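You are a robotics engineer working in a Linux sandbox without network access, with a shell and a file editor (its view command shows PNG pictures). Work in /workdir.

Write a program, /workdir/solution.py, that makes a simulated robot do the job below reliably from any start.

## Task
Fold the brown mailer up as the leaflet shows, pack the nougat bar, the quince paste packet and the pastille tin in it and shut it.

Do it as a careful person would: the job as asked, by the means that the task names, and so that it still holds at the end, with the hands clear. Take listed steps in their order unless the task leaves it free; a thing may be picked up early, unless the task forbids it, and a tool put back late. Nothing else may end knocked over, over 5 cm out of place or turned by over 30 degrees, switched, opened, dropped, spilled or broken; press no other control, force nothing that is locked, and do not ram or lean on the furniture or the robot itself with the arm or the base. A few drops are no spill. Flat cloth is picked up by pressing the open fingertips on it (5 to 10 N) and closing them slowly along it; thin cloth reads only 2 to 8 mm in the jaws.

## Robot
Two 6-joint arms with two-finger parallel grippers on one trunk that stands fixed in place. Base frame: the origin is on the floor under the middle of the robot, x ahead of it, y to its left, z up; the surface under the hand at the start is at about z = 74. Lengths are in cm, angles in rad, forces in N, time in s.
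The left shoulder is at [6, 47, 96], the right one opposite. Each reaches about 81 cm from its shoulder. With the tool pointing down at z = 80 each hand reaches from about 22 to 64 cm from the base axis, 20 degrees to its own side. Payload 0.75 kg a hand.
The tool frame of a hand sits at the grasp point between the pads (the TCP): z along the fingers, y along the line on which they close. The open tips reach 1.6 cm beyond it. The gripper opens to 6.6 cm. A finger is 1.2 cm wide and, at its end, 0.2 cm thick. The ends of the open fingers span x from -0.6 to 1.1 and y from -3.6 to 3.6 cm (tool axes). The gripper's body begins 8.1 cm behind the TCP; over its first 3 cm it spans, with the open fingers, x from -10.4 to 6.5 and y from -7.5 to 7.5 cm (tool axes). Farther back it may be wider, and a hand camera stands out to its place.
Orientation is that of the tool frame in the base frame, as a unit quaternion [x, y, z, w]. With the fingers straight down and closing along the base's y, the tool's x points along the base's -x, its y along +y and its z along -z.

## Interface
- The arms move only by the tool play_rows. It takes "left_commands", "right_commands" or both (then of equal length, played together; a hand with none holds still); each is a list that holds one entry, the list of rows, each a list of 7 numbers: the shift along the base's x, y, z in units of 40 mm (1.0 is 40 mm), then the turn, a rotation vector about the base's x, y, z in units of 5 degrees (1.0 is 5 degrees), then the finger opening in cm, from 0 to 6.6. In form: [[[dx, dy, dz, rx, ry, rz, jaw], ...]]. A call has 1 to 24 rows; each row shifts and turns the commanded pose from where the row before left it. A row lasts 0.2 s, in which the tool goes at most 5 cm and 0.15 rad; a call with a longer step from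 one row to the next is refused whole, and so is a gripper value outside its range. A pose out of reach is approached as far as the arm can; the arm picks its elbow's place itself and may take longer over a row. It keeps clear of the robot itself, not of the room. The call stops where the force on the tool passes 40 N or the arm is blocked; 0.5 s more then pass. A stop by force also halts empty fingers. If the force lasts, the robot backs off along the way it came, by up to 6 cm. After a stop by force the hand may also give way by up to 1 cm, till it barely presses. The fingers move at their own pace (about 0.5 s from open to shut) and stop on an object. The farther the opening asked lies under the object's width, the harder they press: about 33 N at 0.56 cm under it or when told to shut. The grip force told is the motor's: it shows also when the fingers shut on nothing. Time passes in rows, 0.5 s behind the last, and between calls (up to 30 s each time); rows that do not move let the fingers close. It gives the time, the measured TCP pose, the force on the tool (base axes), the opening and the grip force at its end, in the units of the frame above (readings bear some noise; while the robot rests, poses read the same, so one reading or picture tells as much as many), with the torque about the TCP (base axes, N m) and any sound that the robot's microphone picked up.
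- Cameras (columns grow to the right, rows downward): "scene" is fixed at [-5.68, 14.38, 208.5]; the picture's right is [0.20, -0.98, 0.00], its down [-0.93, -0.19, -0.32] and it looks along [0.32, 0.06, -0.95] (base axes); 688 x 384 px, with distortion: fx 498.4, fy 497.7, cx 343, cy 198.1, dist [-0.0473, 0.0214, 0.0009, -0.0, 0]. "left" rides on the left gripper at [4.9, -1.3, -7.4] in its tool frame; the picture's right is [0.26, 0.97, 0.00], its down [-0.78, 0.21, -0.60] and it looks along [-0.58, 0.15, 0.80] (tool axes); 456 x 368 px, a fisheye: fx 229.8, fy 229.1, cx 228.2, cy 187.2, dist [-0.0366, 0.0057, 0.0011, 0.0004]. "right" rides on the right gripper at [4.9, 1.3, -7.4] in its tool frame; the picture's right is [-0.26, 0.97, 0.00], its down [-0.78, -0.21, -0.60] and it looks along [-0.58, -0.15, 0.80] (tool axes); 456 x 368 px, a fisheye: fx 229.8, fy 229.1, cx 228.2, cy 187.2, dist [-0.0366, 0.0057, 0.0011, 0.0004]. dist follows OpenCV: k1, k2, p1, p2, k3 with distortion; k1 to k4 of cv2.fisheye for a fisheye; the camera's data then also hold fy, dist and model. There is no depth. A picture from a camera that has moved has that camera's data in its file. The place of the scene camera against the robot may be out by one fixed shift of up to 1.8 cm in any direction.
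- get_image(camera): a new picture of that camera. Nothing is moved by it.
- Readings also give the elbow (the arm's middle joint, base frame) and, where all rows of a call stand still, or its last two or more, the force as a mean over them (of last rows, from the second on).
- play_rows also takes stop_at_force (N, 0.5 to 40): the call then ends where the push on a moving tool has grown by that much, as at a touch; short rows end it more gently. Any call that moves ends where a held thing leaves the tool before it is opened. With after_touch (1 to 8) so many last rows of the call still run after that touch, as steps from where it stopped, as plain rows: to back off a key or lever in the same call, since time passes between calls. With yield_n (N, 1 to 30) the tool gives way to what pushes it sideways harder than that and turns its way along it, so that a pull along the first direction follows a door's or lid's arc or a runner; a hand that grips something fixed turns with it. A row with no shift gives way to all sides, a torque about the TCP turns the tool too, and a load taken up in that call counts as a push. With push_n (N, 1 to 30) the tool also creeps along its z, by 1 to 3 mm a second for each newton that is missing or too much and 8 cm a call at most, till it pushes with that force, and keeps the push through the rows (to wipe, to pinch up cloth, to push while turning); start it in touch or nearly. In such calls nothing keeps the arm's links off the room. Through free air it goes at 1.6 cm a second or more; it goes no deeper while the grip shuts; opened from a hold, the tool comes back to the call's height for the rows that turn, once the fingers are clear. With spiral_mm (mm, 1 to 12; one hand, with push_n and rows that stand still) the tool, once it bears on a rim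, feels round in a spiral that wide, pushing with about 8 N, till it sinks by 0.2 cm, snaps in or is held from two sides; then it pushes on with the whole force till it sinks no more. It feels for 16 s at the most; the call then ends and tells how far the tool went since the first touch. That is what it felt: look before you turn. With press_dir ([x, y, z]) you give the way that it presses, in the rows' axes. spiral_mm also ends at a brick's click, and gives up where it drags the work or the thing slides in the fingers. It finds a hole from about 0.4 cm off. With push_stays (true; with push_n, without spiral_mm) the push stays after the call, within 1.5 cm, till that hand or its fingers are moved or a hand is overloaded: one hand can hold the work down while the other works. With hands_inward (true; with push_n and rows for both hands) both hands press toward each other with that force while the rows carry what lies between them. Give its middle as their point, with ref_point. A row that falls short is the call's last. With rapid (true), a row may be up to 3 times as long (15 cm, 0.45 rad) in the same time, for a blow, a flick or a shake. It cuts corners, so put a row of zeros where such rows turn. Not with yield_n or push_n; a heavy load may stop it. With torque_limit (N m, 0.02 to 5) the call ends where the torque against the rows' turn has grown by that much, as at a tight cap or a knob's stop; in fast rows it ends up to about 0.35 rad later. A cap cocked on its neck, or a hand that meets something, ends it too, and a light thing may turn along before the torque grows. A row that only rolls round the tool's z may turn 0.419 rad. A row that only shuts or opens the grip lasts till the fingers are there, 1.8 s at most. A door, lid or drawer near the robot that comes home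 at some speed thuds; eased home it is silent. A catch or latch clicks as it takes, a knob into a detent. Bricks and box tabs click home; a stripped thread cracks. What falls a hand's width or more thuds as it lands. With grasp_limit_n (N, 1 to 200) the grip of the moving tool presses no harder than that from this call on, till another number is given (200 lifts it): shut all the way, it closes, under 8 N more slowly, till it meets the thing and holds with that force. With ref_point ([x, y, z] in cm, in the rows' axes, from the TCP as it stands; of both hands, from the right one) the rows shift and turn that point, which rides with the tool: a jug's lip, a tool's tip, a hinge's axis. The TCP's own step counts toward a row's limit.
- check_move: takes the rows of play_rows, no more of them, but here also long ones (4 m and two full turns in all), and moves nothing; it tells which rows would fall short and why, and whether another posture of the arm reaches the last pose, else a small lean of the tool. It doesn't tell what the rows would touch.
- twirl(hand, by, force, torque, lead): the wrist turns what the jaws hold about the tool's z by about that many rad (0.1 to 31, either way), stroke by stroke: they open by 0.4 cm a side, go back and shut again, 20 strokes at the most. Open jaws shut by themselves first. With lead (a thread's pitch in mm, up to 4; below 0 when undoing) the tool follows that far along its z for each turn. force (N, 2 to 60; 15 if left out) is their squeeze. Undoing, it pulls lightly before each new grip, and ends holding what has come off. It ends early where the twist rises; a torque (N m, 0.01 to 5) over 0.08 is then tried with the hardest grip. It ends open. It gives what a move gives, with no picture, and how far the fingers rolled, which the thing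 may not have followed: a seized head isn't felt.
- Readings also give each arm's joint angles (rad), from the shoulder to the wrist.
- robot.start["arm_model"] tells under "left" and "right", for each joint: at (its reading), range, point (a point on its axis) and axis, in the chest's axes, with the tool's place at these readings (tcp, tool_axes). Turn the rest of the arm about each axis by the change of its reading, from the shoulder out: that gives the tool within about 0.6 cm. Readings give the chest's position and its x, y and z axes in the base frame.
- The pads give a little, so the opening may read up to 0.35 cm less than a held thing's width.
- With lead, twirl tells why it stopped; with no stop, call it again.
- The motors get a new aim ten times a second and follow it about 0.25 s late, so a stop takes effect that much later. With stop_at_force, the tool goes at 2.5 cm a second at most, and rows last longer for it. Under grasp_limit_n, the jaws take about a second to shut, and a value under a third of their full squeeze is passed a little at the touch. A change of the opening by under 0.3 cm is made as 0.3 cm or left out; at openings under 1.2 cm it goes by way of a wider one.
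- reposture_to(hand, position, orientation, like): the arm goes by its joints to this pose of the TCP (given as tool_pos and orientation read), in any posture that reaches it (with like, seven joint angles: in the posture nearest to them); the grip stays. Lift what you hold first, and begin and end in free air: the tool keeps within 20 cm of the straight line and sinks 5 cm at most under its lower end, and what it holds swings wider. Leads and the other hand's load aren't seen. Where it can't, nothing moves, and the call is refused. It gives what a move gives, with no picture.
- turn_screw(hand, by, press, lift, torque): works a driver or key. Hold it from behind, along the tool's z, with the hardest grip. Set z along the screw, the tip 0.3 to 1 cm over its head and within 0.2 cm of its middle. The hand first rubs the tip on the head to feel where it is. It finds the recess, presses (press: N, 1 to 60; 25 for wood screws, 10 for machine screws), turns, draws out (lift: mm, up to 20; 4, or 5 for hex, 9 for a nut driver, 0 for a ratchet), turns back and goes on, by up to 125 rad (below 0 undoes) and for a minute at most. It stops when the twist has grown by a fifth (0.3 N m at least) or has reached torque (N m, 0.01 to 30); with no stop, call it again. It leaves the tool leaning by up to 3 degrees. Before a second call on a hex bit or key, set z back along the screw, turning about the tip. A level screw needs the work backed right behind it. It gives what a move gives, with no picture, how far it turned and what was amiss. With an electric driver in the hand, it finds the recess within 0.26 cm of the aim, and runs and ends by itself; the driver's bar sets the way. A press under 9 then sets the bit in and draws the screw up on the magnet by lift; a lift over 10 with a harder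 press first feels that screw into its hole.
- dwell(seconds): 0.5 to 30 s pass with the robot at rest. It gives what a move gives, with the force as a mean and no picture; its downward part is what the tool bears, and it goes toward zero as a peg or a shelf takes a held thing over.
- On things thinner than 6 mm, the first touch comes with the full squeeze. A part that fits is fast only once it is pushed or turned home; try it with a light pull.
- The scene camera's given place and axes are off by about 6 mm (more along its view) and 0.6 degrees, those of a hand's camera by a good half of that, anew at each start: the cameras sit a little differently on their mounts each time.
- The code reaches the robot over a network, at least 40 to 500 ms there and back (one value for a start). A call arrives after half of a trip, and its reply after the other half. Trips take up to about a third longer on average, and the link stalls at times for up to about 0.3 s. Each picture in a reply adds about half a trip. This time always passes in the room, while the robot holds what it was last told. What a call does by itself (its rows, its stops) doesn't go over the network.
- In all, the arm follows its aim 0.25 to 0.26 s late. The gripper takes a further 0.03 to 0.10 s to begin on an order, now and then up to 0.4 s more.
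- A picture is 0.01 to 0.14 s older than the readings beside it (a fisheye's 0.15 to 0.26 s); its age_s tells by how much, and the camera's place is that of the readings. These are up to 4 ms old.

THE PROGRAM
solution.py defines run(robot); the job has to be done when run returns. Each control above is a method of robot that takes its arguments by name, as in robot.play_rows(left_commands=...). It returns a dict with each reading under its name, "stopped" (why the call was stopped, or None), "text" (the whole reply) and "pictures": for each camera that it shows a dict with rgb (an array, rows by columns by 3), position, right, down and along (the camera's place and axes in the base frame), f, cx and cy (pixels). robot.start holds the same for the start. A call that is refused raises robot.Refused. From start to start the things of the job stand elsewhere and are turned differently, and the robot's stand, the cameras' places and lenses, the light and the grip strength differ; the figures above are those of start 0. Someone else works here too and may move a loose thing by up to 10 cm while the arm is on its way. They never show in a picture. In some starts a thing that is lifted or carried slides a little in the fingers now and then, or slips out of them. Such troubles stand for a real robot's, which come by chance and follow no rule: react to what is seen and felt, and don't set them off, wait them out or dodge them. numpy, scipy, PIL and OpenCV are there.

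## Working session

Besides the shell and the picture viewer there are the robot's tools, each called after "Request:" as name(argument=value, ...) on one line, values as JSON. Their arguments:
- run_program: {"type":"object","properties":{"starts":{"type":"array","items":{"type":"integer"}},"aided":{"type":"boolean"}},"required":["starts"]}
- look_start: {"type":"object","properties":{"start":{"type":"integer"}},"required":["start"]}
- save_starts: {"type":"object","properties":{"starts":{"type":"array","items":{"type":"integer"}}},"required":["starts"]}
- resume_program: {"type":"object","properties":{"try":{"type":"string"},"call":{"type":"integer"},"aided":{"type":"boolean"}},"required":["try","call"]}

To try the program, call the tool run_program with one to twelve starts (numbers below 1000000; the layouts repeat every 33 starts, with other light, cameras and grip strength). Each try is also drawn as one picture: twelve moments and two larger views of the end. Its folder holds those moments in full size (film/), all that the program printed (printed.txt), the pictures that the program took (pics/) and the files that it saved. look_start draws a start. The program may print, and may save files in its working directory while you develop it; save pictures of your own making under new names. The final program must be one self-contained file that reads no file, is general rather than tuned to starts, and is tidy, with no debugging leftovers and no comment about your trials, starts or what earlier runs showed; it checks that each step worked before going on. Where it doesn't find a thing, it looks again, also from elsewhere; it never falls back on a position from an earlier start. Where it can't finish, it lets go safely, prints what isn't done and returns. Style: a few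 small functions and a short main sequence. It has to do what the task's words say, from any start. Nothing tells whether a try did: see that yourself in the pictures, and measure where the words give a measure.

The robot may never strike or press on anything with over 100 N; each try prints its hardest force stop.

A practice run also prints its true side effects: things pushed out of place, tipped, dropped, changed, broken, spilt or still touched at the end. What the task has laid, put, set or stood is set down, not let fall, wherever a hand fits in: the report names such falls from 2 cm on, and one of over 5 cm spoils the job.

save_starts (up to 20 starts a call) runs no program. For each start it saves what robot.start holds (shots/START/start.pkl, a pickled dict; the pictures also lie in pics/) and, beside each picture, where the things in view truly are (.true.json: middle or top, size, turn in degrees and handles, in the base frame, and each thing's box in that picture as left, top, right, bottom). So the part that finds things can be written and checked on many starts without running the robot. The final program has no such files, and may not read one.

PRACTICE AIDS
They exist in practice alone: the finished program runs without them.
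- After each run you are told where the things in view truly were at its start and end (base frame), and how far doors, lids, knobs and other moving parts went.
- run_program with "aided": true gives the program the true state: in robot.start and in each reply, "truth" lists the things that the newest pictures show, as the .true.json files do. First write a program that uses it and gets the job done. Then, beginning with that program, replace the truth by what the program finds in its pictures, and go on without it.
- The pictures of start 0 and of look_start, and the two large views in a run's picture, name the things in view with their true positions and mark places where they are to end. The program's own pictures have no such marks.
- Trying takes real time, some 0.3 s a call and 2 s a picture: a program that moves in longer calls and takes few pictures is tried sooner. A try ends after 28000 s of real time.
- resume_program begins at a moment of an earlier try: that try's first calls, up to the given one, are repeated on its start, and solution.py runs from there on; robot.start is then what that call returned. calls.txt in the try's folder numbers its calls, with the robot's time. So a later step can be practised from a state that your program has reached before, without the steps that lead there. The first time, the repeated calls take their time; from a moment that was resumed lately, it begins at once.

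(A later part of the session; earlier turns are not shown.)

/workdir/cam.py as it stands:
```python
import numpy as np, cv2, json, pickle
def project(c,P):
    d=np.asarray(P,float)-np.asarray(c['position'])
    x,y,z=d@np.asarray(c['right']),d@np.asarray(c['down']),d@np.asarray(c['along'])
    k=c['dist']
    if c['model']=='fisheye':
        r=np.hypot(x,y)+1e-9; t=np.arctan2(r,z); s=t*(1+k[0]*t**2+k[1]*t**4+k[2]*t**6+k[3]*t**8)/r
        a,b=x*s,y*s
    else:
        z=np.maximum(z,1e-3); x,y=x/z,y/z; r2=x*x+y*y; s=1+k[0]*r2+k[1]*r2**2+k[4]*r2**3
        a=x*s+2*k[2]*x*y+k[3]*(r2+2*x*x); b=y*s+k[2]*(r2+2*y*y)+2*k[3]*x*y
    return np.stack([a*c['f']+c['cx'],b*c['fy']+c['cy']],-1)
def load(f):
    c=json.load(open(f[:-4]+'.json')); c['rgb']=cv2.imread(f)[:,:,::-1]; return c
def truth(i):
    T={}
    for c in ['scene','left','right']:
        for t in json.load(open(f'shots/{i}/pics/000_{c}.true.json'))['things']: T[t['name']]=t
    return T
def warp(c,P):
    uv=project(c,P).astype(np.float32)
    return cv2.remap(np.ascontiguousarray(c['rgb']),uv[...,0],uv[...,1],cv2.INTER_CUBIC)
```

```bash
cd /workdir; cat dev.py; cat exp.py; cat exp_main.py; cat mk.py; cat l.sh
```

```text
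import builtins, pickle, copy, base64, zlib
np.set_printoptions(suppress=True,precision=2,linewidth=200)
LOCAL='PAR' in globals()
LOG=open('log.txt','w')
def print(*a):
    builtins.print(*a,file=LOG,flush=True)
    if globals().get('ECHO'): builtins.print(*a)
SHORT={'front':'F','back':'B','lid':'lid','tuck':'tuck'}
for s_,S_ in (('left','L'),('right','R')):
    for a_,b_ in (('outer','o'),('top','t'),('inner','i'),('front ear','fe'),('back ear','be'),('wing','w')): SHORT[s_+' '+a_]=S_+b_
def crease_name(n): return n[13:].replace('wall top','top').replace(' wall','').replace(' flap','').replace('lid wing','wing')
def devify(Base):
  class Dev(Base):
    def __init__(s,robot):
        s.truth={}; s.fresh=set(); s.t=0; s.calls=0; s.shots=[]; s.lags=[]; s.marks={}; s.stops=0; s.take(robot.start); s.model={k:robot.start.get(k) for k in robot.start if k not in('pictures','truth')}; super().__init__(robot)
    def take(s,rep):
        s.fresh=set()
        for t in rep.get('truth',[]) or []: s.truth[t['name']]=t; s.fresh.add(t['name'])
    def note(s,rep):
        super().note(rep); s.last={k:np.array(v) for k,v in rep.items() if k.endswith('torque')}; s.take(rep); s.t=rep['time_s']; s.calls+=1
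        x=[l for l in rep['text'].split('\n') if l and not l.startswith(('left_','right_','chest','time_s','left joints','right joints','stopped','stops so far','left hand out','right hand out','scene','picture'))]
        if x: print('TEXT',x)
        if 'out of reach' in rep['text']: print('TEXT',[l for l in rep['text'].split('\n') if 'out of reach' in l])
    def move(s,paths,**k):
        t0={h:s.arm[h].told for h in paths}; free=k.pop('free',False); super().move(paths,**k)
        for h in paths if free else ():
            a=s.arm[h]; t=a.told; d=dict(h=h,t=s.t,q=a.q,told=t,way=a.way,run=a.goal-a.turned); a.settle(); s.lags.append({**d,'new':a.told})
    def ang(s): return {crease_name(n):t['now'] for n,t in s.truth.items() if 'now' in t}
    def pose(s): m=s.truth['brown mailer']; return np.array([*m['centre'][:2],74,m['yaw']])
    def cheat(s): s.x.update(s.ang())
    def picture(s,c):
        rep=s.robot.get_image(camera=c); s.calls+=1; s.take(rep)
        return rep['pictures'][c]
    def view(s,c):
        v=super().view(c)
        if not LOCAL:
            s.shots.append(dict(cam=c,pic={**v.data,'rgb':cv2.imencode('.png',np.asarray(v.data['rgb']))[1]},q=getattr(v,'q',None),opening=getattr(v,'opening',None),x=dict(s.x),ang=s.ang(),fresh={crease_name(n) for n in s.fresh},truth=dict(s.truth),t=s.t,tag=getattr(s,'tag','')))
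        return v
    def mark(s,name):
        d={k:v for k,v in s.__dict__.items() if k not in('robot','arm','shots','marks','lags')}; d['heard']=''
        s.marks[name]=copy.deepcopy(dict(job=d,arm={h:a.__dict__ for h,a in s.arm.items()})); print('==',name,s.calls,round(s.t))
        if LOCAL: s.robot.store(name,s.marks[name])
    @classmethod
    def restore(cls,robot,mark):
        s=cls.__new__(cls); s.__dict__.update(mark['job']); s.robot=robot; s.shots=[]; s.lags=[]; s.marks={}; s.arm={}; s.stops=0
        for h,d in mark['arm'].items(): s.arm[h]=Arm.__new__(Arm); s.arm[h].__dict__.update(d); 'goal' in d or s.arm[h].forget()
        return s
    def dump(s): pickle.dump(dict(model=s.model,shots=s.shots,lags=s.lags),open('views.pkl','wb')); pickle.dump(s.marks,open('marks.pkl','wb'))
    def state(s):
        m=s.truth.get('brown mailer')
        if not m: return ''
        d=(s.x['pose']-s.pose()-s.bias)[[0,1,3]]; out=[]; said=s.__dict__.setdefault('said',{})
        for n,t in s.truth.items():
            if 'now' in t and abs(t['now']-said.get(n,0))>2.5: said[n]=t['now']; out.append(f"{SHORT[crease_name(n)]}={t['now']:.0f}")
        return (f"box{d.round(1)}" if (abs(d)>[.35,.35,1.5]).any() else '')+('t%.0f '%m['tilt'] if m['tilt']>1.5 else ' ')+' '.join(out)
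    def show(s,tag,h,snap=True,peek=False,**kw):
        a=s.arm[h]; s.tag=tag
        if peek and not LOCAL: s.view('scene')
        e=s.at(h)-s.aim(h); F=a.force@s.axes(h); print(tag,h[0],*(['e',e.round(1)] if abs(e).max()>.35 else []),*(['F',F.round()] if abs(F).max()>13 else []),s.state())
        if snap and LOCAL: s.robot.snap(tag,**kw)
  return Dev
def play(Job,robot,STEPS):
    R=globals().get('RESUME') if LOCAL or robot.start['time_s']>1 else None; names=[n for n,_ in STEPS]; last=globals().get('LAST') or names[-1]
    b=Job.restore(robot,R[1]) if R else Job(robot)
    try:
        for name,step in STEPS[names.index(R[0]) if R else 0:names.index(last)+1]: b.mark(name); step(b)
        b.mark((names+['last'])[names.index(last)+1])
    except Failed as e: print('FAILED',e); b.show('failed','right',peek=True)
    except Exception:
        import traceback; print(traceback.format_exc())
    finally: print('time',b.t); b.dump()
class Job(devify(Hands)):
    bias=np.zeros(4); seed=0
    def see(s,*cams):
        if not LOCAL: s.picture('scene')
        s.cheat(); n=s.look(*cams); d=s.x['pose']-s.pose()-s.bias; print('  look',n,d[[0,1,3]])
        if np.abs(d[:2]).max()>.6 or abs(d[3])>2.5: s.x['pose']=s.pose()+s.bias; print('  LOST')
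    def order(s,*V): i=PAR.get('var',0) if LOCAL else s.seed; return [V[(i+j)%len(V)] for j in range(len(V))]
    def pick(s,*V): return s.order(*V)[0]
class Start(Job):
    def __init__(s,robot): super().__init__(robot); s.x['pose']=s.pose()
def release(b,h): b.go(h,(None,None,4),rest=2); b.show('open',h,peek=True); b.away(h); b.view(h); b.view('scene'); b.show('out',h)
def lears(b): fold_ears(b,'left'); b.away(*HANDS,by=(2,0,8))
def lflap(b): b.away('left',by=(1,0,9)); b.see('left'); b.show('free','right',peek=True)

def bridge(b,hand,edge,out,lean,top,N,press,crease,fine=False):
    edge,out=np.array([*edge,0.]),np.array([*out,0.]); axis=np.cross(out,Z); t=unit(axis*np.sign(axis@[-1,1,0]))
    R0=tool(t[:2],abs(lean),-t) if lean>0 else tool(-t[:2],-lean,-t); drop=.55*abs(np.sin(np.radians(lean)))*Z
    def outer(d,z,a,jaw=6.6): return finger(edge+d*out+z*Z+drop,turn(axis,a)@R0,jaw,out)
    def inner(a,jaw): p,R,_=finger(edge-6.6*out+CARD*Z+drop,turn(axis,a)@R0,6.3,-out); return p,R,jaw
    def log(tag,snap=False):
        a=b.arm[hand]; R=b.axes(hand).T@a.pose()[1]; y=R[:,1]*np.sign(R[:,1]@out); o=b.at(hand)+y*a.opening/2-edge-drop; m=b.truth['brown mailer']
        print(' ',tag,'jaw',a.opening,'out %.2f along %.2f z %.2f tilt %.1f'%(o@out,o@t,o[2],np.degrees(np.arcsin(y[2]))),'F',(a.force@b.axes(hand)).round(),'ANG %.1f'%b.ang().get(crease,-99),m['centre'][:2],round(m['yaw']))
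        if snap and LOCAL: b.robot.snap(tag)
    print('bridge',crease,lean,top,N,press)
    b.fly(hand,outer(1,6,-8),outer(.7,1.5,-8)); b.see(hand)
    b.go(hand,outer(.7,.8,-8),outer(.7,0,-7),(None,None,None,-2*Z),outer(-.5,0,-6),step=.5,grasp_limit_n=N); log('touch')
    b.go(hand,outer(-.3,0,-3)+(-press*Z,),(None,None,6.0),angle=.03,rest=2); log('shut',True)
    if fine: b.view(hand)
    if fine:
        for a in (-2,-1,0,1.5,3,6): b.go(hand,inner(a,5.2)); log(f'a{a}')
        b.view(hand); b.go(hand,inner(top,5.2),angle=.05)
    else: b.go(hand,inner(0,5.2),inner(1.5,5.2),inner(3,5.2),inner(6,5.2),inner(top,5.2),angle=.05)
    log('top',True); b.view(hand)
    if top<20: b.go(hand,inner(0,5.2),angle=.05); log('back')
    p=b.aim(hand); b.go(hand,(None,None,6.6,0*Z),(p+.5*out+Z,),(p+1.5*out+5*Z,),outer(1,8,-8),grasp_limit_n=200,free=True); b.see(hand); log('off',True)
def place(b):
    b.calibrate(); b.bias=b.x['pose']-b.pose(); b.seed=int(abs(b.bias[3])*1e4); print('calib',b.bias,np.degrees(b.x['right joints']))
    shift(b,31.5,0,-97); b.away('left')
def t1(b):
    for lean,N,press,fine in ((30,4,12,True),(30,3,10,False),(30,6,14,False),(15,8,14,False)): bridge(b,'right',(13.9,18.8),(1,0),lean,7,N,press,'right wing',fine)
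def t2(b): bridge(b,'right',(13.9,18.8),(1,0),36,33,b.pick(4,6),13,'right wing')
def t3(b):
    for lean,N,press,fine in ((0,5,12,True),(15,7,12,False)): bridge(b,'right',(22.92,0),(1,0),lean,12,N,press,'right inner',fine)
    bridge(b,'right',(22.92,0),(1,0),15,38,b.pick(4,6),11,'right inner')
def t4(b):
    shift(b,39,0,-92); b.away('left')
    bridge(b,'right',(6,-12.1),(0,-1),30,12,5,12,'front',True); bridge(b,'right',(6,-12.1),(0,-1),30,38,b.pick(5,8),11,'front')
def safe(f):
    def g(b):
        try: f(b)
        except Failed as e:
            print('FAILED',e); b.move({h:[(b.arm[h].aim[0]+8*Z,None,6.6,0*Z)] for h in HANDS},free=True,grasp_limit_n=200)
    return g
STEPS=[('place',place),('t1',safe(t1)),('t2',safe(t2)),('t3',safe(t3)),('t4',safe(t4))]
def run(robot): play(Start,robot,STEPS)
class Job(devify(Hands)):
    bias=np.zeros(4); seed=0
    def see(s,*cams):
        if not LOCAL: s.picture('scene')
        s.cheat(); n=s.look(*cams); d=s.x['pose']-s.pose()-s.bias; print('  look',n,d[[0,1,3]])
        if np.abs(d[:2]).max()>.6 or abs(d[3])>2.5: s.x['pose']=s.pose()+s.bias; print('  LOST')
    def order(s,*V): i=PAR.get('var',0) if LOCAL else s.seed; return [V[(i+j)%len(V)] for j in range(len(V))]
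    def pick(s,*V): return s.order(*V)[0]
class Start(Job):
    def __init__(s,robot): super().__init__(robot); s.x['pose']=s.pose()
def release(b,h): b.go(h,(None,None,4),rest=2); b.show('open',h,peek=True); b.away(h); b.view(h); b.view('scene'); b.show('out',h)
def lears(b): fold_ears(b,'left'); b.away(*HANDS,by=(2,0,8))
def lflap(b): b.away('left',by=(1,0,9)); b.see('left'); b.show('free','right',peek=True)
STEPS=[('place',place),('wing',lift_wing),('crease',crease_front),('front',fold_front),('back',fold_back),('end',lambda b:(b.away(*HANDS,by=(0,0,3)),b.see(*HANDS))),('lears',lears),('rears',lambda b:fold_ears(b,'right')),
 ('rflap',lambda b:lift_flap(b,'right')),('rwall',lambda b:raise_wall(b,'right')),('square',lambda b:(b.away('left',by=(1,0,10)),square_walls(b,'left'))),('rroll',lambda b:roll(b,'right')),('lflap',lflap),('lwall',lambda b:raise_wall(b,'left',True)),('lroll',lambda b:roll(b,'left')),('free',lambda b:[release(b,h) for h in HANDS])]
def run(robot): play(Start,robot,STEPS)
"""python mk.py [RUN STEP] [to=STEP] [NAME=val]: write solution.py (dev build), to be resumed from that run's mark"""
import sys,pickle,base64,zlib
a=[x for x in sys.argv[1:] if '=' not in x]; kw=dict(x.split('=') for x in sys.argv[1:] if '=' in x)
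src='\n\n'.join(open(p).read() for p in open('parts').read().split())+f"\nLAST={kw.pop('to',None)!r}\n"+''.join(f'{k}={v}\n' for k,v in kw.items())
if a:
    m=pickle.load(open(f'runs/{a[0]}/marks.pkl','rb'))[a[1]]; print('resume at call',m['job']['calls'],'t',m['job']['t'])
    src+=f"RESUME={a[1]!r},pickle.loads(zlib.decompress(base64.b64decode({base64.b64encode(zlib.compress(pickle.dumps(m)))!r})))\n"
open('solution.py','w').write(src)
#!/bin/bash
python loc.py "$@" | cut -c1-150 | grep -v "^drag\|look\|^down\|^in " | sed 's/ F \[[^]]*\]//' | awk '/!!/{k=$4" "$5" "$6" "$7" "$8; if(s[k]++)next}1' | head -${N:-45}
```

```bash
cd /workdir; cat sim.py; cat loc.py; cat lg.sh; nproc; free -g; ls runs | tail -40
```

```text
"""My own MuJoCo stand-in for the robot and the mailer (guessed physics), to debug paths before a real try."""
import os; os.environ['OPENBLAS_NUM_THREADS']='1'; os.environ['OMP_NUM_THREADS']='1'
import pickle,sys,copy,time,numpy as np,mujoco,cv2
from scipy.spatial.transform import Rotation as Rot
from cam import truth
G={}; exec(open('/workdir/motion.py').read(),G); exec(open('/workdir/vision.py').read(),G)
Arm,PANELS,CREASES,TIP,JOINTS,turn,frame=(G[k] for k in 'Arm PANELS CREASES TIP JOINTS turn frame'.split())
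KP=np.array([350,265,227,60,60,30.]); FR=KP*G['SLACK']; HANDS=('left','right')
GOODS={'nougat bar':(.06,'.75 .62 .12'),'quince paste packet':(.05,'.9 .4 .16'),'pastille tin':(.05,'.36 .24 .6')}
PAR=dict(soft=.7,my=0.55,fric=.1,rho=0.045,top=178,mu=0.45,muf=1.0,neg=-120,roll=100)
f=lambda a,s=1:' '.join(f'{v*s:.6g}' for v in np.ravel(a))
quat=lambda R:f(np.roll(Rot.from_matrix(R).as_quat(),1))
def xml(start,T,par):
    A='';B='';ACT='';EQ=''
    for sg in(-1,1):
        A+=f'<mesh name="fin{sg}" vertex="{f([(x,sg*y,z) for z,xs,ys in((1.6,(-.15,.95),(0,.15)),(-3.4,(-1.8,1.9),(.4,2.5)),(-5,(-2.3,2.9),(.5,2.9)),(-8.1,(-3.2,2.5),(.8,3.6))) for x in xs for y in ys],.01)}"/>'
    for h in HANDS:
        a=Arm(start,h); s=''; tcp=a.tip0-a.R0@TIP; prev=np.zeros(3); col='contype="2" conaffinity="1" rgba=".2 .2 .21 1" mass="0" margin="0"'
        for j in range(6):
            s+=f'<body pos="{f(a.points[j]-prev,.01)}" gravcomp="1"><inertial pos="0 0 0" mass=".4" diaginertia=".002 .002 .002"/><joint name="{h}{j}" axis="{f(a.axes[j])}" ref="{a.q0[j]}" armature="{KP[j]*6e-4}" damping="{KP[j]*.1}" frictionloss="{FR[j]}" solreffriction=".004 1" solimpfriction=".999 .9999 .001"/>'; prev=a.points[j]
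            if j in(1,3,4): s+=f'<geom name="{h} link{j}" type="capsule" size=".03" fromto="{f(a.points[j-(j==3)]-prev,.01)} {f(a.points[j+1]-prev,.01)}" {col}/>'
            ACT+=f'<position name="{h}{j}" joint="{h}{j}" kp="{KP[j]}"/>'
        s+=f'<body name="{h}" pos="{f(tcp-prev,.01)}" quat="{quat(a.R0)}" gravcomp="1"><geom name="{h} rail" type="box" size=".02 .074 .014" pos="-.008 0 -.095" {col}/><geom name="{h} motor" type="box" size=".028 .03 .03" pos="0 0 -.125" {col}/><geom name="{h} d405" type="box" size=".04 .022 .016" pos="-.064 0 -.098" {col}/><geom name="{h} eye" type="box" size=".017 .02 .014" pos=".048 {.013*(1 if h=="right" else -1)} -.095" {col} group="3"/>'
        for sg in(-1,1):
            s+=f'<body gravcomp="1"><inertial pos="0 0 0" mass=".05" diaginertia="1e-4 1e-4 1e-4"/><joint name="{h}f{sg}" type="slide" axis="0 {sg} 0" armature=".5" damping="150" range="-.001 .034"/><geom name="{h} finger{sg}" type="mesh" mesh="fin{sg}" {col} friction="{par["muf"]}" condim="4"/></body>'
        EQ+=f'<joint joint1="{h}f1" joint2="{h}f-1" solref=".003 1" solimp=".99 .999 .001"/>'; ACT+=f'<position name="{h}f" joint="{h}f1" kp="23000" forcerange="-66 66"/>'
        B+=s+'</body>'*7
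    def panel(n,origin):
        nonlocal A
        p,o=PANELS[n]; here=np.array([*o[0],.135]) if p else np.zeros(3); area=cv2.contourArea(o.astype(np.float32)); L=np.linalg.norm(o[1]-o[0]); MY=par['my']*L/100; K=MY/.26
        attr=f'name="{n}" mass="{area*par["rho"]/1000}" rgba=".68 .56 .39 1" friction="{par["mu"]}" contype="1" conaffinity="1"'
        if len(o)==4 and 'inner' not in n or n=='tuck': g=f'<geom type="box" pos="{f(np.r_[(o.max(0)+o.min(0))/2,.135]-here,.01)}" size="{f(np.r_[(o.max(0)-o.min(0))/2,.135],.01)}" {attr} {"group=%r"%"3" if n=="tuck" else ""}/>'
        else: g=f'<geom type="mesh" mesh="{n}" {attr}/>'
        A+=f'<mesh name="{n}" vertex="{f([np.r_[q,w]-here for q in o for w in(0,.27)],.01)}"/>'
        if n=='tuck': g+='<geom type="mesh" mesh="tuck" contype="0" conaffinity="0" mass="0" rgba=".68 .56 .39 1"/>'
        kids=''.join(panel(c,here) for c in PANELS if PANELS[c][0]==n)
        if not p: return g+kids
        hi=par['roll'] if n.endswith((' top',' inner')) else par['top']
        return f'<body name="{n}" pos="{f(here-origin,.01)}"><joint name="{n}" axis="{f([*(o[1]-o[0]),0])}" stiffness="{K}" damping="{MY*.06}" armature="1e-5" frictionloss="{MY*par["fric"]}" solreffriction=".004 1" solimpfriction=".9999 .9999 .001" range="{f(np.radians([par["neg"],hi]))}" solreflimit=".004 1" solimplimit=".99 .999 .001"/>{g}{kids}</body>'
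    m=T['brown mailer']; B+=f'<body name="base" pos="{f([*m["centre"][:2],74],.01)}" quat="{quat(turn([0,0,1],m["yaw"]))}"><freejoint name="base"/>{panel("base",None)}</body>'
    for s,sg in(('left',-1),('right',1)): EQ+=f'<connect name="{s} tab" site1="{s} a" site2="{s} b" active="false" solref=".02 1"/>'; B=B.replace(f'<joint name="{s} inner"',f'<site name="{s} a" pos="{sg*.0642} {-sg*.054} 0"/><joint name="{s} inner"').replace('<freejoint name="base"/>',f'<freejoint name="base"/><site name="{s} b" pos="{sg*.0867} 0 .00225"/>')
    for n,(ms,c) in GOODS.items():
        t=T[n]; B+=f'<body name="{n}" pos="{f(t["centre"],.01)}" quat="{quat(turn([0,0,1],t["yaw"]))}"><freejoint name="{n}"/><geom name="{n}" type="box" size="{f(t["size"],.005)}" mass="{ms}" rgba="{c} 1" friction=".5" contype="1" conaffinity="1"/></body>'
    return f'''<mujoco><compiler angle="radian"/><option timestep=".001" integrator="implicitfast" cone="elliptic" impratio="10"/><default><geom solref=".003 1" solimp=".98 .999 .001" friction=".3"/></default><asset>{A}</asset><worldbody>
    <geom name="table" type="plane" size="2 2 .1" pos="0 0 .74" rgba=".58 .58 .6 1" contype="1" conaffinity="1"/><geom name="platform" type="box" size=".2 .6 .03" pos="-.04 0 .803" rgba=".18 .18 .19 1" contype="0" conaffinity="0"/>{B}</worldbody><equality>{EQ}</equality><actuator>{ACT}</actuator></mujoco>'''
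RAYS={}
def rays(c):
    key=(c['model'],c['f'],c['cx'])
    if key not in RAYS:
        H,W=c['rgb'].shape[:2]; u,v=np.meshgrid(np.arange(W),np.arange(H)); K=np.array([[c['f'],0,c['cx']],[0,c['fy'],c['cy']],[0,0,1]])
        if c['model']=='fisheye':
            a,b=(u-c['cx'])/c['f'],(v-c['cy'])/c['fy']; r=np.hypot(a,b)+1e-9; t=r.copy(); k=c['dist']
            for _ in range(8): t=r/np.polyval([k[3],k[2],k[1],k[0],1],t*t)
            RAYS[key]=np.dstack([a/r*np.sin(t),b/r*np.sin(t),np.cos(t)]),r<1.0
        else:
            p=cv2.undistortPoints(np.dstack([u,v]).reshape(-1,1,2).astype(float),K,np.array(c['dist'])).reshape(H,W,2); RAYS[key]=np.dstack([p,0*u+1]),u>=0
    return RAYS[key]
class Robot:
    class Refused(Exception): pass
    def __init__(s,i,par={},pose=None,seed=0,pics=True):
        st=pickle.load(open(f'/workdir/shots/{i%33}/start.pkl','rb')); T=truth(i%33); s.par={**PAR,**par}; s.rng=r=np.random.default_rng(i+seed)
        for n in GOODS: T.setdefault(n,dict(truth(0)[n],centre=[60,-20,74.8]))
        if pose:
            T['brown mailer'].update(centre=[pose[0],pose[1],74.1],yaw=pose[2])
            for n,c in zip(GOODS,((30,52),(28,-45),(42,50))): T[n].update(centre=[*c,74.8])
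        s.m=m=mujoco.MjModel.from_xml_string(xml(st,T,s.par)); s.d=d=mujoco.MjData(m); s.arm={h:Arm(st,h) for h in HANDS}; s.st=st; s.pics=pics
        s.qi={h:[m.joint(f'{h}{j}').qposadr[0] for j in range(6)] for h in HANDS}; s.ci=np.array([m.joint(n).qposadr[0] for n in CREASES]); s.ji=np.array([m.joint(n).id for n in CREASES]); s.K0=m.jnt_stiffness[s.ji].copy(); s.top=np.array([np.zeros(len(CREASES)),np.full(len(CREASES),.26)])
        s.zero={h:r.normal(size=6)*np.radians([.4,.2,.3,.6,1.5,.8]) for h in HANDS}; s.mount={h:r.normal(size=3)*[.3,.22,.4] for h in HANDS}; s.scene=r.normal(size=6)*[.7,.7,.7,.006,.006,.006]
        s.cmd={};s.qc={};s.jaw={};s.cam={};s.stay={h:None for h in HANDS}; s.film=[]; s.warned=set(); s.n=0; s.hard=0
        for h,a in s.arm.items():
            s.qc[h]=a.q.copy(); p,R,_=a.fk(a.q); s.cmd[h]=(p-R@TIP,R); s.jaw[h]=6.6; d.qpos[s.qi[h]]=a.q+s.zero[h]
            for sg in(-1,1): d.joint(f'{h}f{sg}').qpos=.033
            c=st['pictures'][h]; s.cam[h]=(c['position']-s.cmd[h][0])@R,R.T@np.array([c[k] for k in('right','down','along')]).T
        s.run(.3); s.start={**st,**s.rep(),'pictures':{c:s.picture(c) for c in('left','right','scene')}}
    def store(s,name,mark):
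        d=s.d; pickle.dump((mark,{k:getattr(d,k).copy() for k in('qpos','qvel','ctrl','eq_active','qacc_warmstart')},d.time,s.top,s.cmd,s.qc,s.jaw),open(s.key+name+'.pkl','wb'))
    def load(s,name):
        mark,D,s.d.time,s.top,s.cmd,s.qc,s.jaw=pickle.load(open(s.key+name+'.pkl','rb'))
        for k,v in D.items(): getattr(s.d,k)[:]=v
        s.crease(); mujoco.mj_forward(s.m,s.d); return mark
    def crease(s):
        q=s.d.qpos[s.ci]; ref,lim=s.top; need=np.maximum(.21,abs(q)*.5); y=(abs(q-ref)>need)&((q*ref<0)|(abs(q)>abs(ref))); ref[y]=np.clip(ref,q-need,q+need)[y]; lim[y]=np.maximum(lim,need)[y]
        K=s.K0*(.26/lim)**s.par['soft']; s.m.qpos_spring[s.ci]=ref; s.m.jnt_stiffness[s.ji]=K; s.m.dof_frictionloss[s.m.jnt_dofadr[s.ji]]=K*np.minimum(.12,lim*.25)
    def q(s,h): return s.d.qpos[s.qi[h]]-s.zero[h]
    def force(s,h,real=False):
        p,R,J=s.arm[h].fk(s.q(h)); J=J.copy(); J[:3]=(J[:3]+np.cross(J[3:].T,-R@TIP).T)/100
        tau=s.d.qfrc_constraint[s.qi[h]]
        tau=np.sign(tau)*np.maximum(abs(tau)-FR*1.05,0)+(0 if real else .7*np.clip(tau,-FR,FR))
        return np.linalg.solve(J@J.T+np.diag([0,0,0,1,1,1])*1e-3+1e-6*np.eye(6),J@tau)[:3]
    def run(s,t):
        m,d=s.m,s.d
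        for _ in range(round(t/.02)):
            for h in HANDS:
                i=m.actuator(f'{h}0').id; goal=s.qc[h]+s.zero[h]; d.ctrl[i:i+6]=goal if d.time==0 else d.ctrl[i:i+6]+(goal-d.ctrl[i:i+6])*.17
                j=(s.jaw[h]-.56*(s.jaw[h]<.05))/200; d.ctrl[i+6]=j if d.time==0 else d.ctrl[i+6]+np.clip(j-d.ctrl[i+6],-.0014,.0014)
                if s.jaw[h]<.05 and d.joint(f'{h}f1').qpos[0]<.0002: d.ctrl[i+6]=0
            mujoco.mj_step(m,d,10); s.crease(); mujoco.mj_step(m,d,10); s.crease()
            for side in HANDS:
                e=m.equality(side+' tab').id
                if not d.eq_active[e] and np.linalg.norm(d.site(side+' a').xpos-d.site(side+' b').xpos)<.003: d.eq_active[e]=1; s.sound+=' a click'
        for c in d.contact:
            a,b=sorted([m.geom(c.geom1).name,m.geom(c.geom2).name],key=lambda n:not n.endswith(('rail','motor','d405','eye','link1','link3','link4')))
            if a.endswith(('rail','motor','d405','eye','link1','link3','link4')) and c.dist<0: s.warn(f'{a} touches {b}')
    sound=''; trace=None
    def touch(s,prefix):
        out={}; w=np.zeros(6); b=s.d.body('base'); B=b.xmat.reshape(3,3)
        for i,c in enumerate(s.d.contact):
            n=[s.m.geom(c.geom1).name,s.m.geom(c.geom2).name]
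            for k in(0,1):
                if n[k].startswith(prefix):
                    mujoco.mj_contactForce(s.m,s.d,i,w); F=(c.frame.reshape(3,3).T@w[:3])*(1 if k==0 else -1); o=out.setdefault(n[1-k],[np.zeros(3),None]); o[0]+=F@B; o[1]=((c.pos-b.xpos)*100)@B
        return ' '.join(f'{n}:{F.round(1)}@{p.round(2)}' for n,(F,p) in out.items())
    def warn(s,w):
        if (w,s.n//3) not in s.warned: s.warned.add((w,s.n//3)); print(f'   !! call {s.n}: {w}')
    def clear(s):
        m=s.m; P=lambda h:[m.geom(f'{h} {n}').id for n in('rail','motor','d405','eye','finger1','finger-1','link3','link4')]
        for A,B,w in((P('left'),P('right'),'hands'),(P('left')+P('right'),[m.geom('platform').id],'platform')):
            x,a,b=min((mujoco.mj_geomDistance(m,s.d,a,b,.04,None),a,b) for a in A for b in B)
            if x<.03: s.warn(f'near {m.geom(a).name} / {m.geom(b).name} {int(x*100)}')
    def aim(s,h,p,R):
        a=s.arm[h]; q,miss=a.ik(p+R@TIP,R,s.qc[h])
        if miss>.1 or not a.allows(q): s.warn(f'{h} out of reach {q.round(2)}'); return False
        if abs(q-s.qc[h]).max()>.25: s.warn(f'{h} fast joints {q.round(2)}')
        s.qc[h]=q; s.cmd[h]=(p,R); return True
    def play_rows(s,left_commands=None,right_commands=None,push_n=None,press_dir=None,push_stays=False,grasp_limit_n=None,**kw):
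        rows={h:r[0] for h,r in zip(HANDS,(left_commands,right_commands)) if r}; s.n+=1; s.sound=''; stopped=None; text=''
        for h in rows:
            s.stay[h]=None
            if grasp_limit_n: s.m.actuator(f'{h}f').forcerange[0]=-2*min(33,grasp_limit_n)
        def creep(h):
            R=s.cmd[h][1]; w=np.array(press_dir if press_dir is not None else R[:,2],float); w/=np.linalg.norm(w); F=-s.force(h,True)@w
            return w*(max(.16,push_n*.02) if abs(F)<.5 else np.clip((push_n-F)*.02,-.25,.25)),F
        for _ in range(30 if push_n else 0):
            c={h:creep(h) for h in rows}
            if all(F>.7*push_n for _,F in c.values()): break
            for h in rows: s.aim(h,s.cmd[h][0]+c[h][0],s.cmd[h][1])
            s.run(.1)
        for k in range(len(next(iter(rows.values())))):
            for half in range(2):
                for h,r in rows.items():
                    row=np.array(r[k]); p,R=s.cmd[h]; p=p+row[:3]*2; s.jaw[h]=row[6]; assert np.linalg.norm(row[:3])<=1.2501 and np.linalg.norm(row[3:6])*5<=8.6
                    if push_n: p=p+creep(h)[0]
                    if not s.aim(h,p,Rot.from_rotvec(np.radians(row[3:6])*2.5).as_matrix()@R): text='out of reach'
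                s.run(.1)
                if s.trace and half: s.trace(s)
            s.clear(); F=max(np.linalg.norm(s.force(h)) for h in rows); s.hard=max(s.hard,F)
            if F>40: stopped=f'force in row {k}'; s.warn(stopped)
            if stopped or text:
                for h in (HANDS if stopped else rows): s.qc[h]=s.q(h); p,R,_=s.arm[h].fk(s.qc[h]); s.cmd[h]=(p-R@TIP,R)
                break
        s.run(.8); return s.rep(stopped,text+s.sound)
    def dwell(s,seconds): s.run(seconds); return s.rep()
    def truth(s):
        d=s.d; out=[]
        for n,name in [('base','brown mailer')]+[(n,n) for n in GOODS]:
            b=d.body(n); R=b.xmat.reshape(3,3); out.append(dict(name=name,centre=[round(float(v),1) for v in b.xpos*100+R[:,2]*.135*(n=='base')],yaw=np.degrees(np.arctan2(R[1,0],R[0,0])),tilt=np.degrees(np.arccos(min(1,R[2,2])))))
        for n in CREASES:
            name={'front':'front wall','back':'back wall','tuck':'tuck flap'}.get(n,n).replace('outer','outer wall').replace(' top',' wall top').replace('inner','inner wall').replace('wing','lid wing')
            out.append(dict(name='brown mailer '+name,now=float(np.degrees(d.joint(n).qpos[0]))))
        return out
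    def rep(s,stopped=None,text=''):
        r=dict(time_s=round(s.d.time,1),text=text,stopped=stopped,truth=s.truth(),pictures={})
        for h,a in s.arm.items():
            p,R,_=a.fk(s.q(h)); q=np.zeros(7); q[JOINTS]=s.q(h); o=s.d.joint(f'{h}f1').qpos[0]*200
            r.update({h+'_tool_pos':p-R@TIP,h+'_orientation':Rot.from_matrix(R).as_quat(),h+'_joint angles':q.round(3),h+'_opening':round(max(0,o),2),h+'_force':s.force(h),h+'_grasp_force':min(33,max(0,(o-s.jaw[h])*59))})
        return r
    def render(s,eye,D,groups=(1,1,1,0,0,0)):
        H,W=D.shape[:2]; n=H*W; g=np.zeros(n,np.int32); dist=np.zeros(n); nm=np.zeros(3*n)
        mujoco.mj_multiRay(s.m,s.d,np.array(eye)/100,np.ascontiguousarray(D).ravel(),np.array(groups,np.uint8),True,-1,g,dist,nm,n,5.)
        nm=nm.reshape(n,3); L=np.array([.35,-.45,.82]); shade=.62+.2*nm[:,2]+.28*np.maximum(nm@L,0)
        return (np.where(g[:,None]<0,.7,s.m.geom_rgba[g,:3]*shade[:,None])*255).reshape(H,W,3)
    def picture(s,name):
        c=dict(s.st['pictures'][name]); D,ok=rays(c)
        if name=='scene': eye=np.array(c['position'])+s.scene[:3]; A=Rot.from_rotvec(s.scene[3:]).as_matrix()@np.array([c[k] for k in('right','down','along')]).T
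        else:
            p,R,_=s.arm[name].fk(s.q(name)); c['position']=p-R@TIP+R@s.cam[name][0]; c['right'],c['down'],c['along']=(R@s.cam[name][1]).T
            b=s.d.body(name); R=b.xmat.reshape(3,3); eye=b.xpos*100+R@(s.cam[name][0]+s.mount[name]+[0,0,.0]); A=R@s.cam[name][1]
        c['rgb']=(s.render(eye,D@A.T)*ok[...,None]+s.rng.normal(size=D.shape)*2).clip(0,255).astype(np.uint8); return c
    def get_image(s,camera): s.n+=1; s.run(.2); return {**s.rep(),'pictures':{camera:s.picture(camera)}}
    def snap(s,tag,eye=(38,-34,30),at=(5,0,6),zoom=1.0):
        b=s.d.body('base'); R=b.xmat.reshape(3,3); B=turn([0,0,1],np.degrees(np.arctan2(R[1,0],R[0,0]))); z=B@(np.array(at)-eye); z=z/np.linalg.norm(z); x=np.cross(z,[0,0,1]); x/=np.linalg.norm(x)
        u,v=np.meshgrid(np.linspace(-.4,.4,300)/zoom,np.linspace(-.32,.32,240)/zoom); im=s.render(b.xpos*100+B@eye,z+u[...,None]*x+v[...,None]*np.cross(z,x),(1,1,1,1,0,0))
        im=im.clip(0,255).astype(np.uint8); im[cv2.Canny(im,12,30)>0]//=2; im=np.ascontiguousarray(im[:,:,::-1]); cv2.putText(im,tag[:34],(3,12),0,.42,(0,0,160),1); s.film.append(im)
    def save(s,path,cols=5):
        F=s.film+[s.film[0]*0]*(-len(s.film)%cols); cv2.imwrite(path,np.vstack([np.hstack(F[k:k+cols]) for k in range(0,len(F),cols)]))
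if __name__=='__main__':
    t=time.time(); r=Robot(0,pose=(35,0,-90)); print(time.time()-t); t=time.time(); r.run(5); print(time.time()-t); r.snap('a'); print(time.time()-t)
    cv2.imwrite('tmp/a.png',np.hstack([r.start['pictures']['right']['rgb'][:,:,::-1],r.start['pictures']['scene']['rgb'][:368,:,::-1],cv2.resize(r.film[0],(460,368))])); print(r.truth()[:6])
"""python loc.py START [x,y,yaw|-] [par=val ...] [at=STEP to=STEP]: build and run on my stand-in"""
import sim,sys,time,os,traceback,pickle
PARTS=open('parts').read().split(); src='\n\n'.join(open(p).read() for p in PARTS); open('build.py','w').write(src)
def val(v):
    try: return eval(v,{},{})
    except Exception: return v
a=sys.argv[1:]; pose=eval(a[1]) if len(a)>1 and a[1]!='-' else None; par={k:val(v) for k,v in(x.split('=') for x in a[2:])}
r=sim.Robot(int(a[0]),par,pose); r.key=f"/workdir/tmp/ck_{par.get('ck',a[0])}_"; os.chdir('tmp'); G={'ECHO':par.get('echo',1),'PAR':par,'LAST':par.get('to')}; t=time.time()
if 'at' in par: G['RESUME']=par['at'],r.load(par['at'])
try: exec(compile(src,'/workdir/build.py','exec'),G); G['run'](r)
except Exception: traceback.print_exc()
print('real',round(time.time()-t),'calls',r.n,'hardest',round(r.hard))
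if r.film: r.film=r.film[par.get('f0',0):][:30]; r.save(par.get('out','a')+'.png',6)
#!/bin/bash
d=${1:-$(ls -d runs/* | tail -1)}; echo $d; cut -c1-${2:-170} $d/log.txt | grep -v "^press\|^dragged\|  look"
2
               total        used        free      shared  buff/cache   available
Mem:               3           0           3           0           0           3
Swap:              0           0           0
018_start26
018_start6
019_start6
020_start26
020_start39
020_start59
020_start6
020_start72
020_start92
021_start26
021_start39
021_start59
021_start6
022_start105
022_start125
022_start26
022_start39
022_start59
022_start6
022_start72
022_start92
023_start125
024_start105
024_start26
024_start39
024_start59
024_start6
024_start72
025_start125
026_start26
026_start39
026_start59
026_start6
026_start72
026_start92
027_start26
027_start39
027_start59
027_start6
027_start92
```

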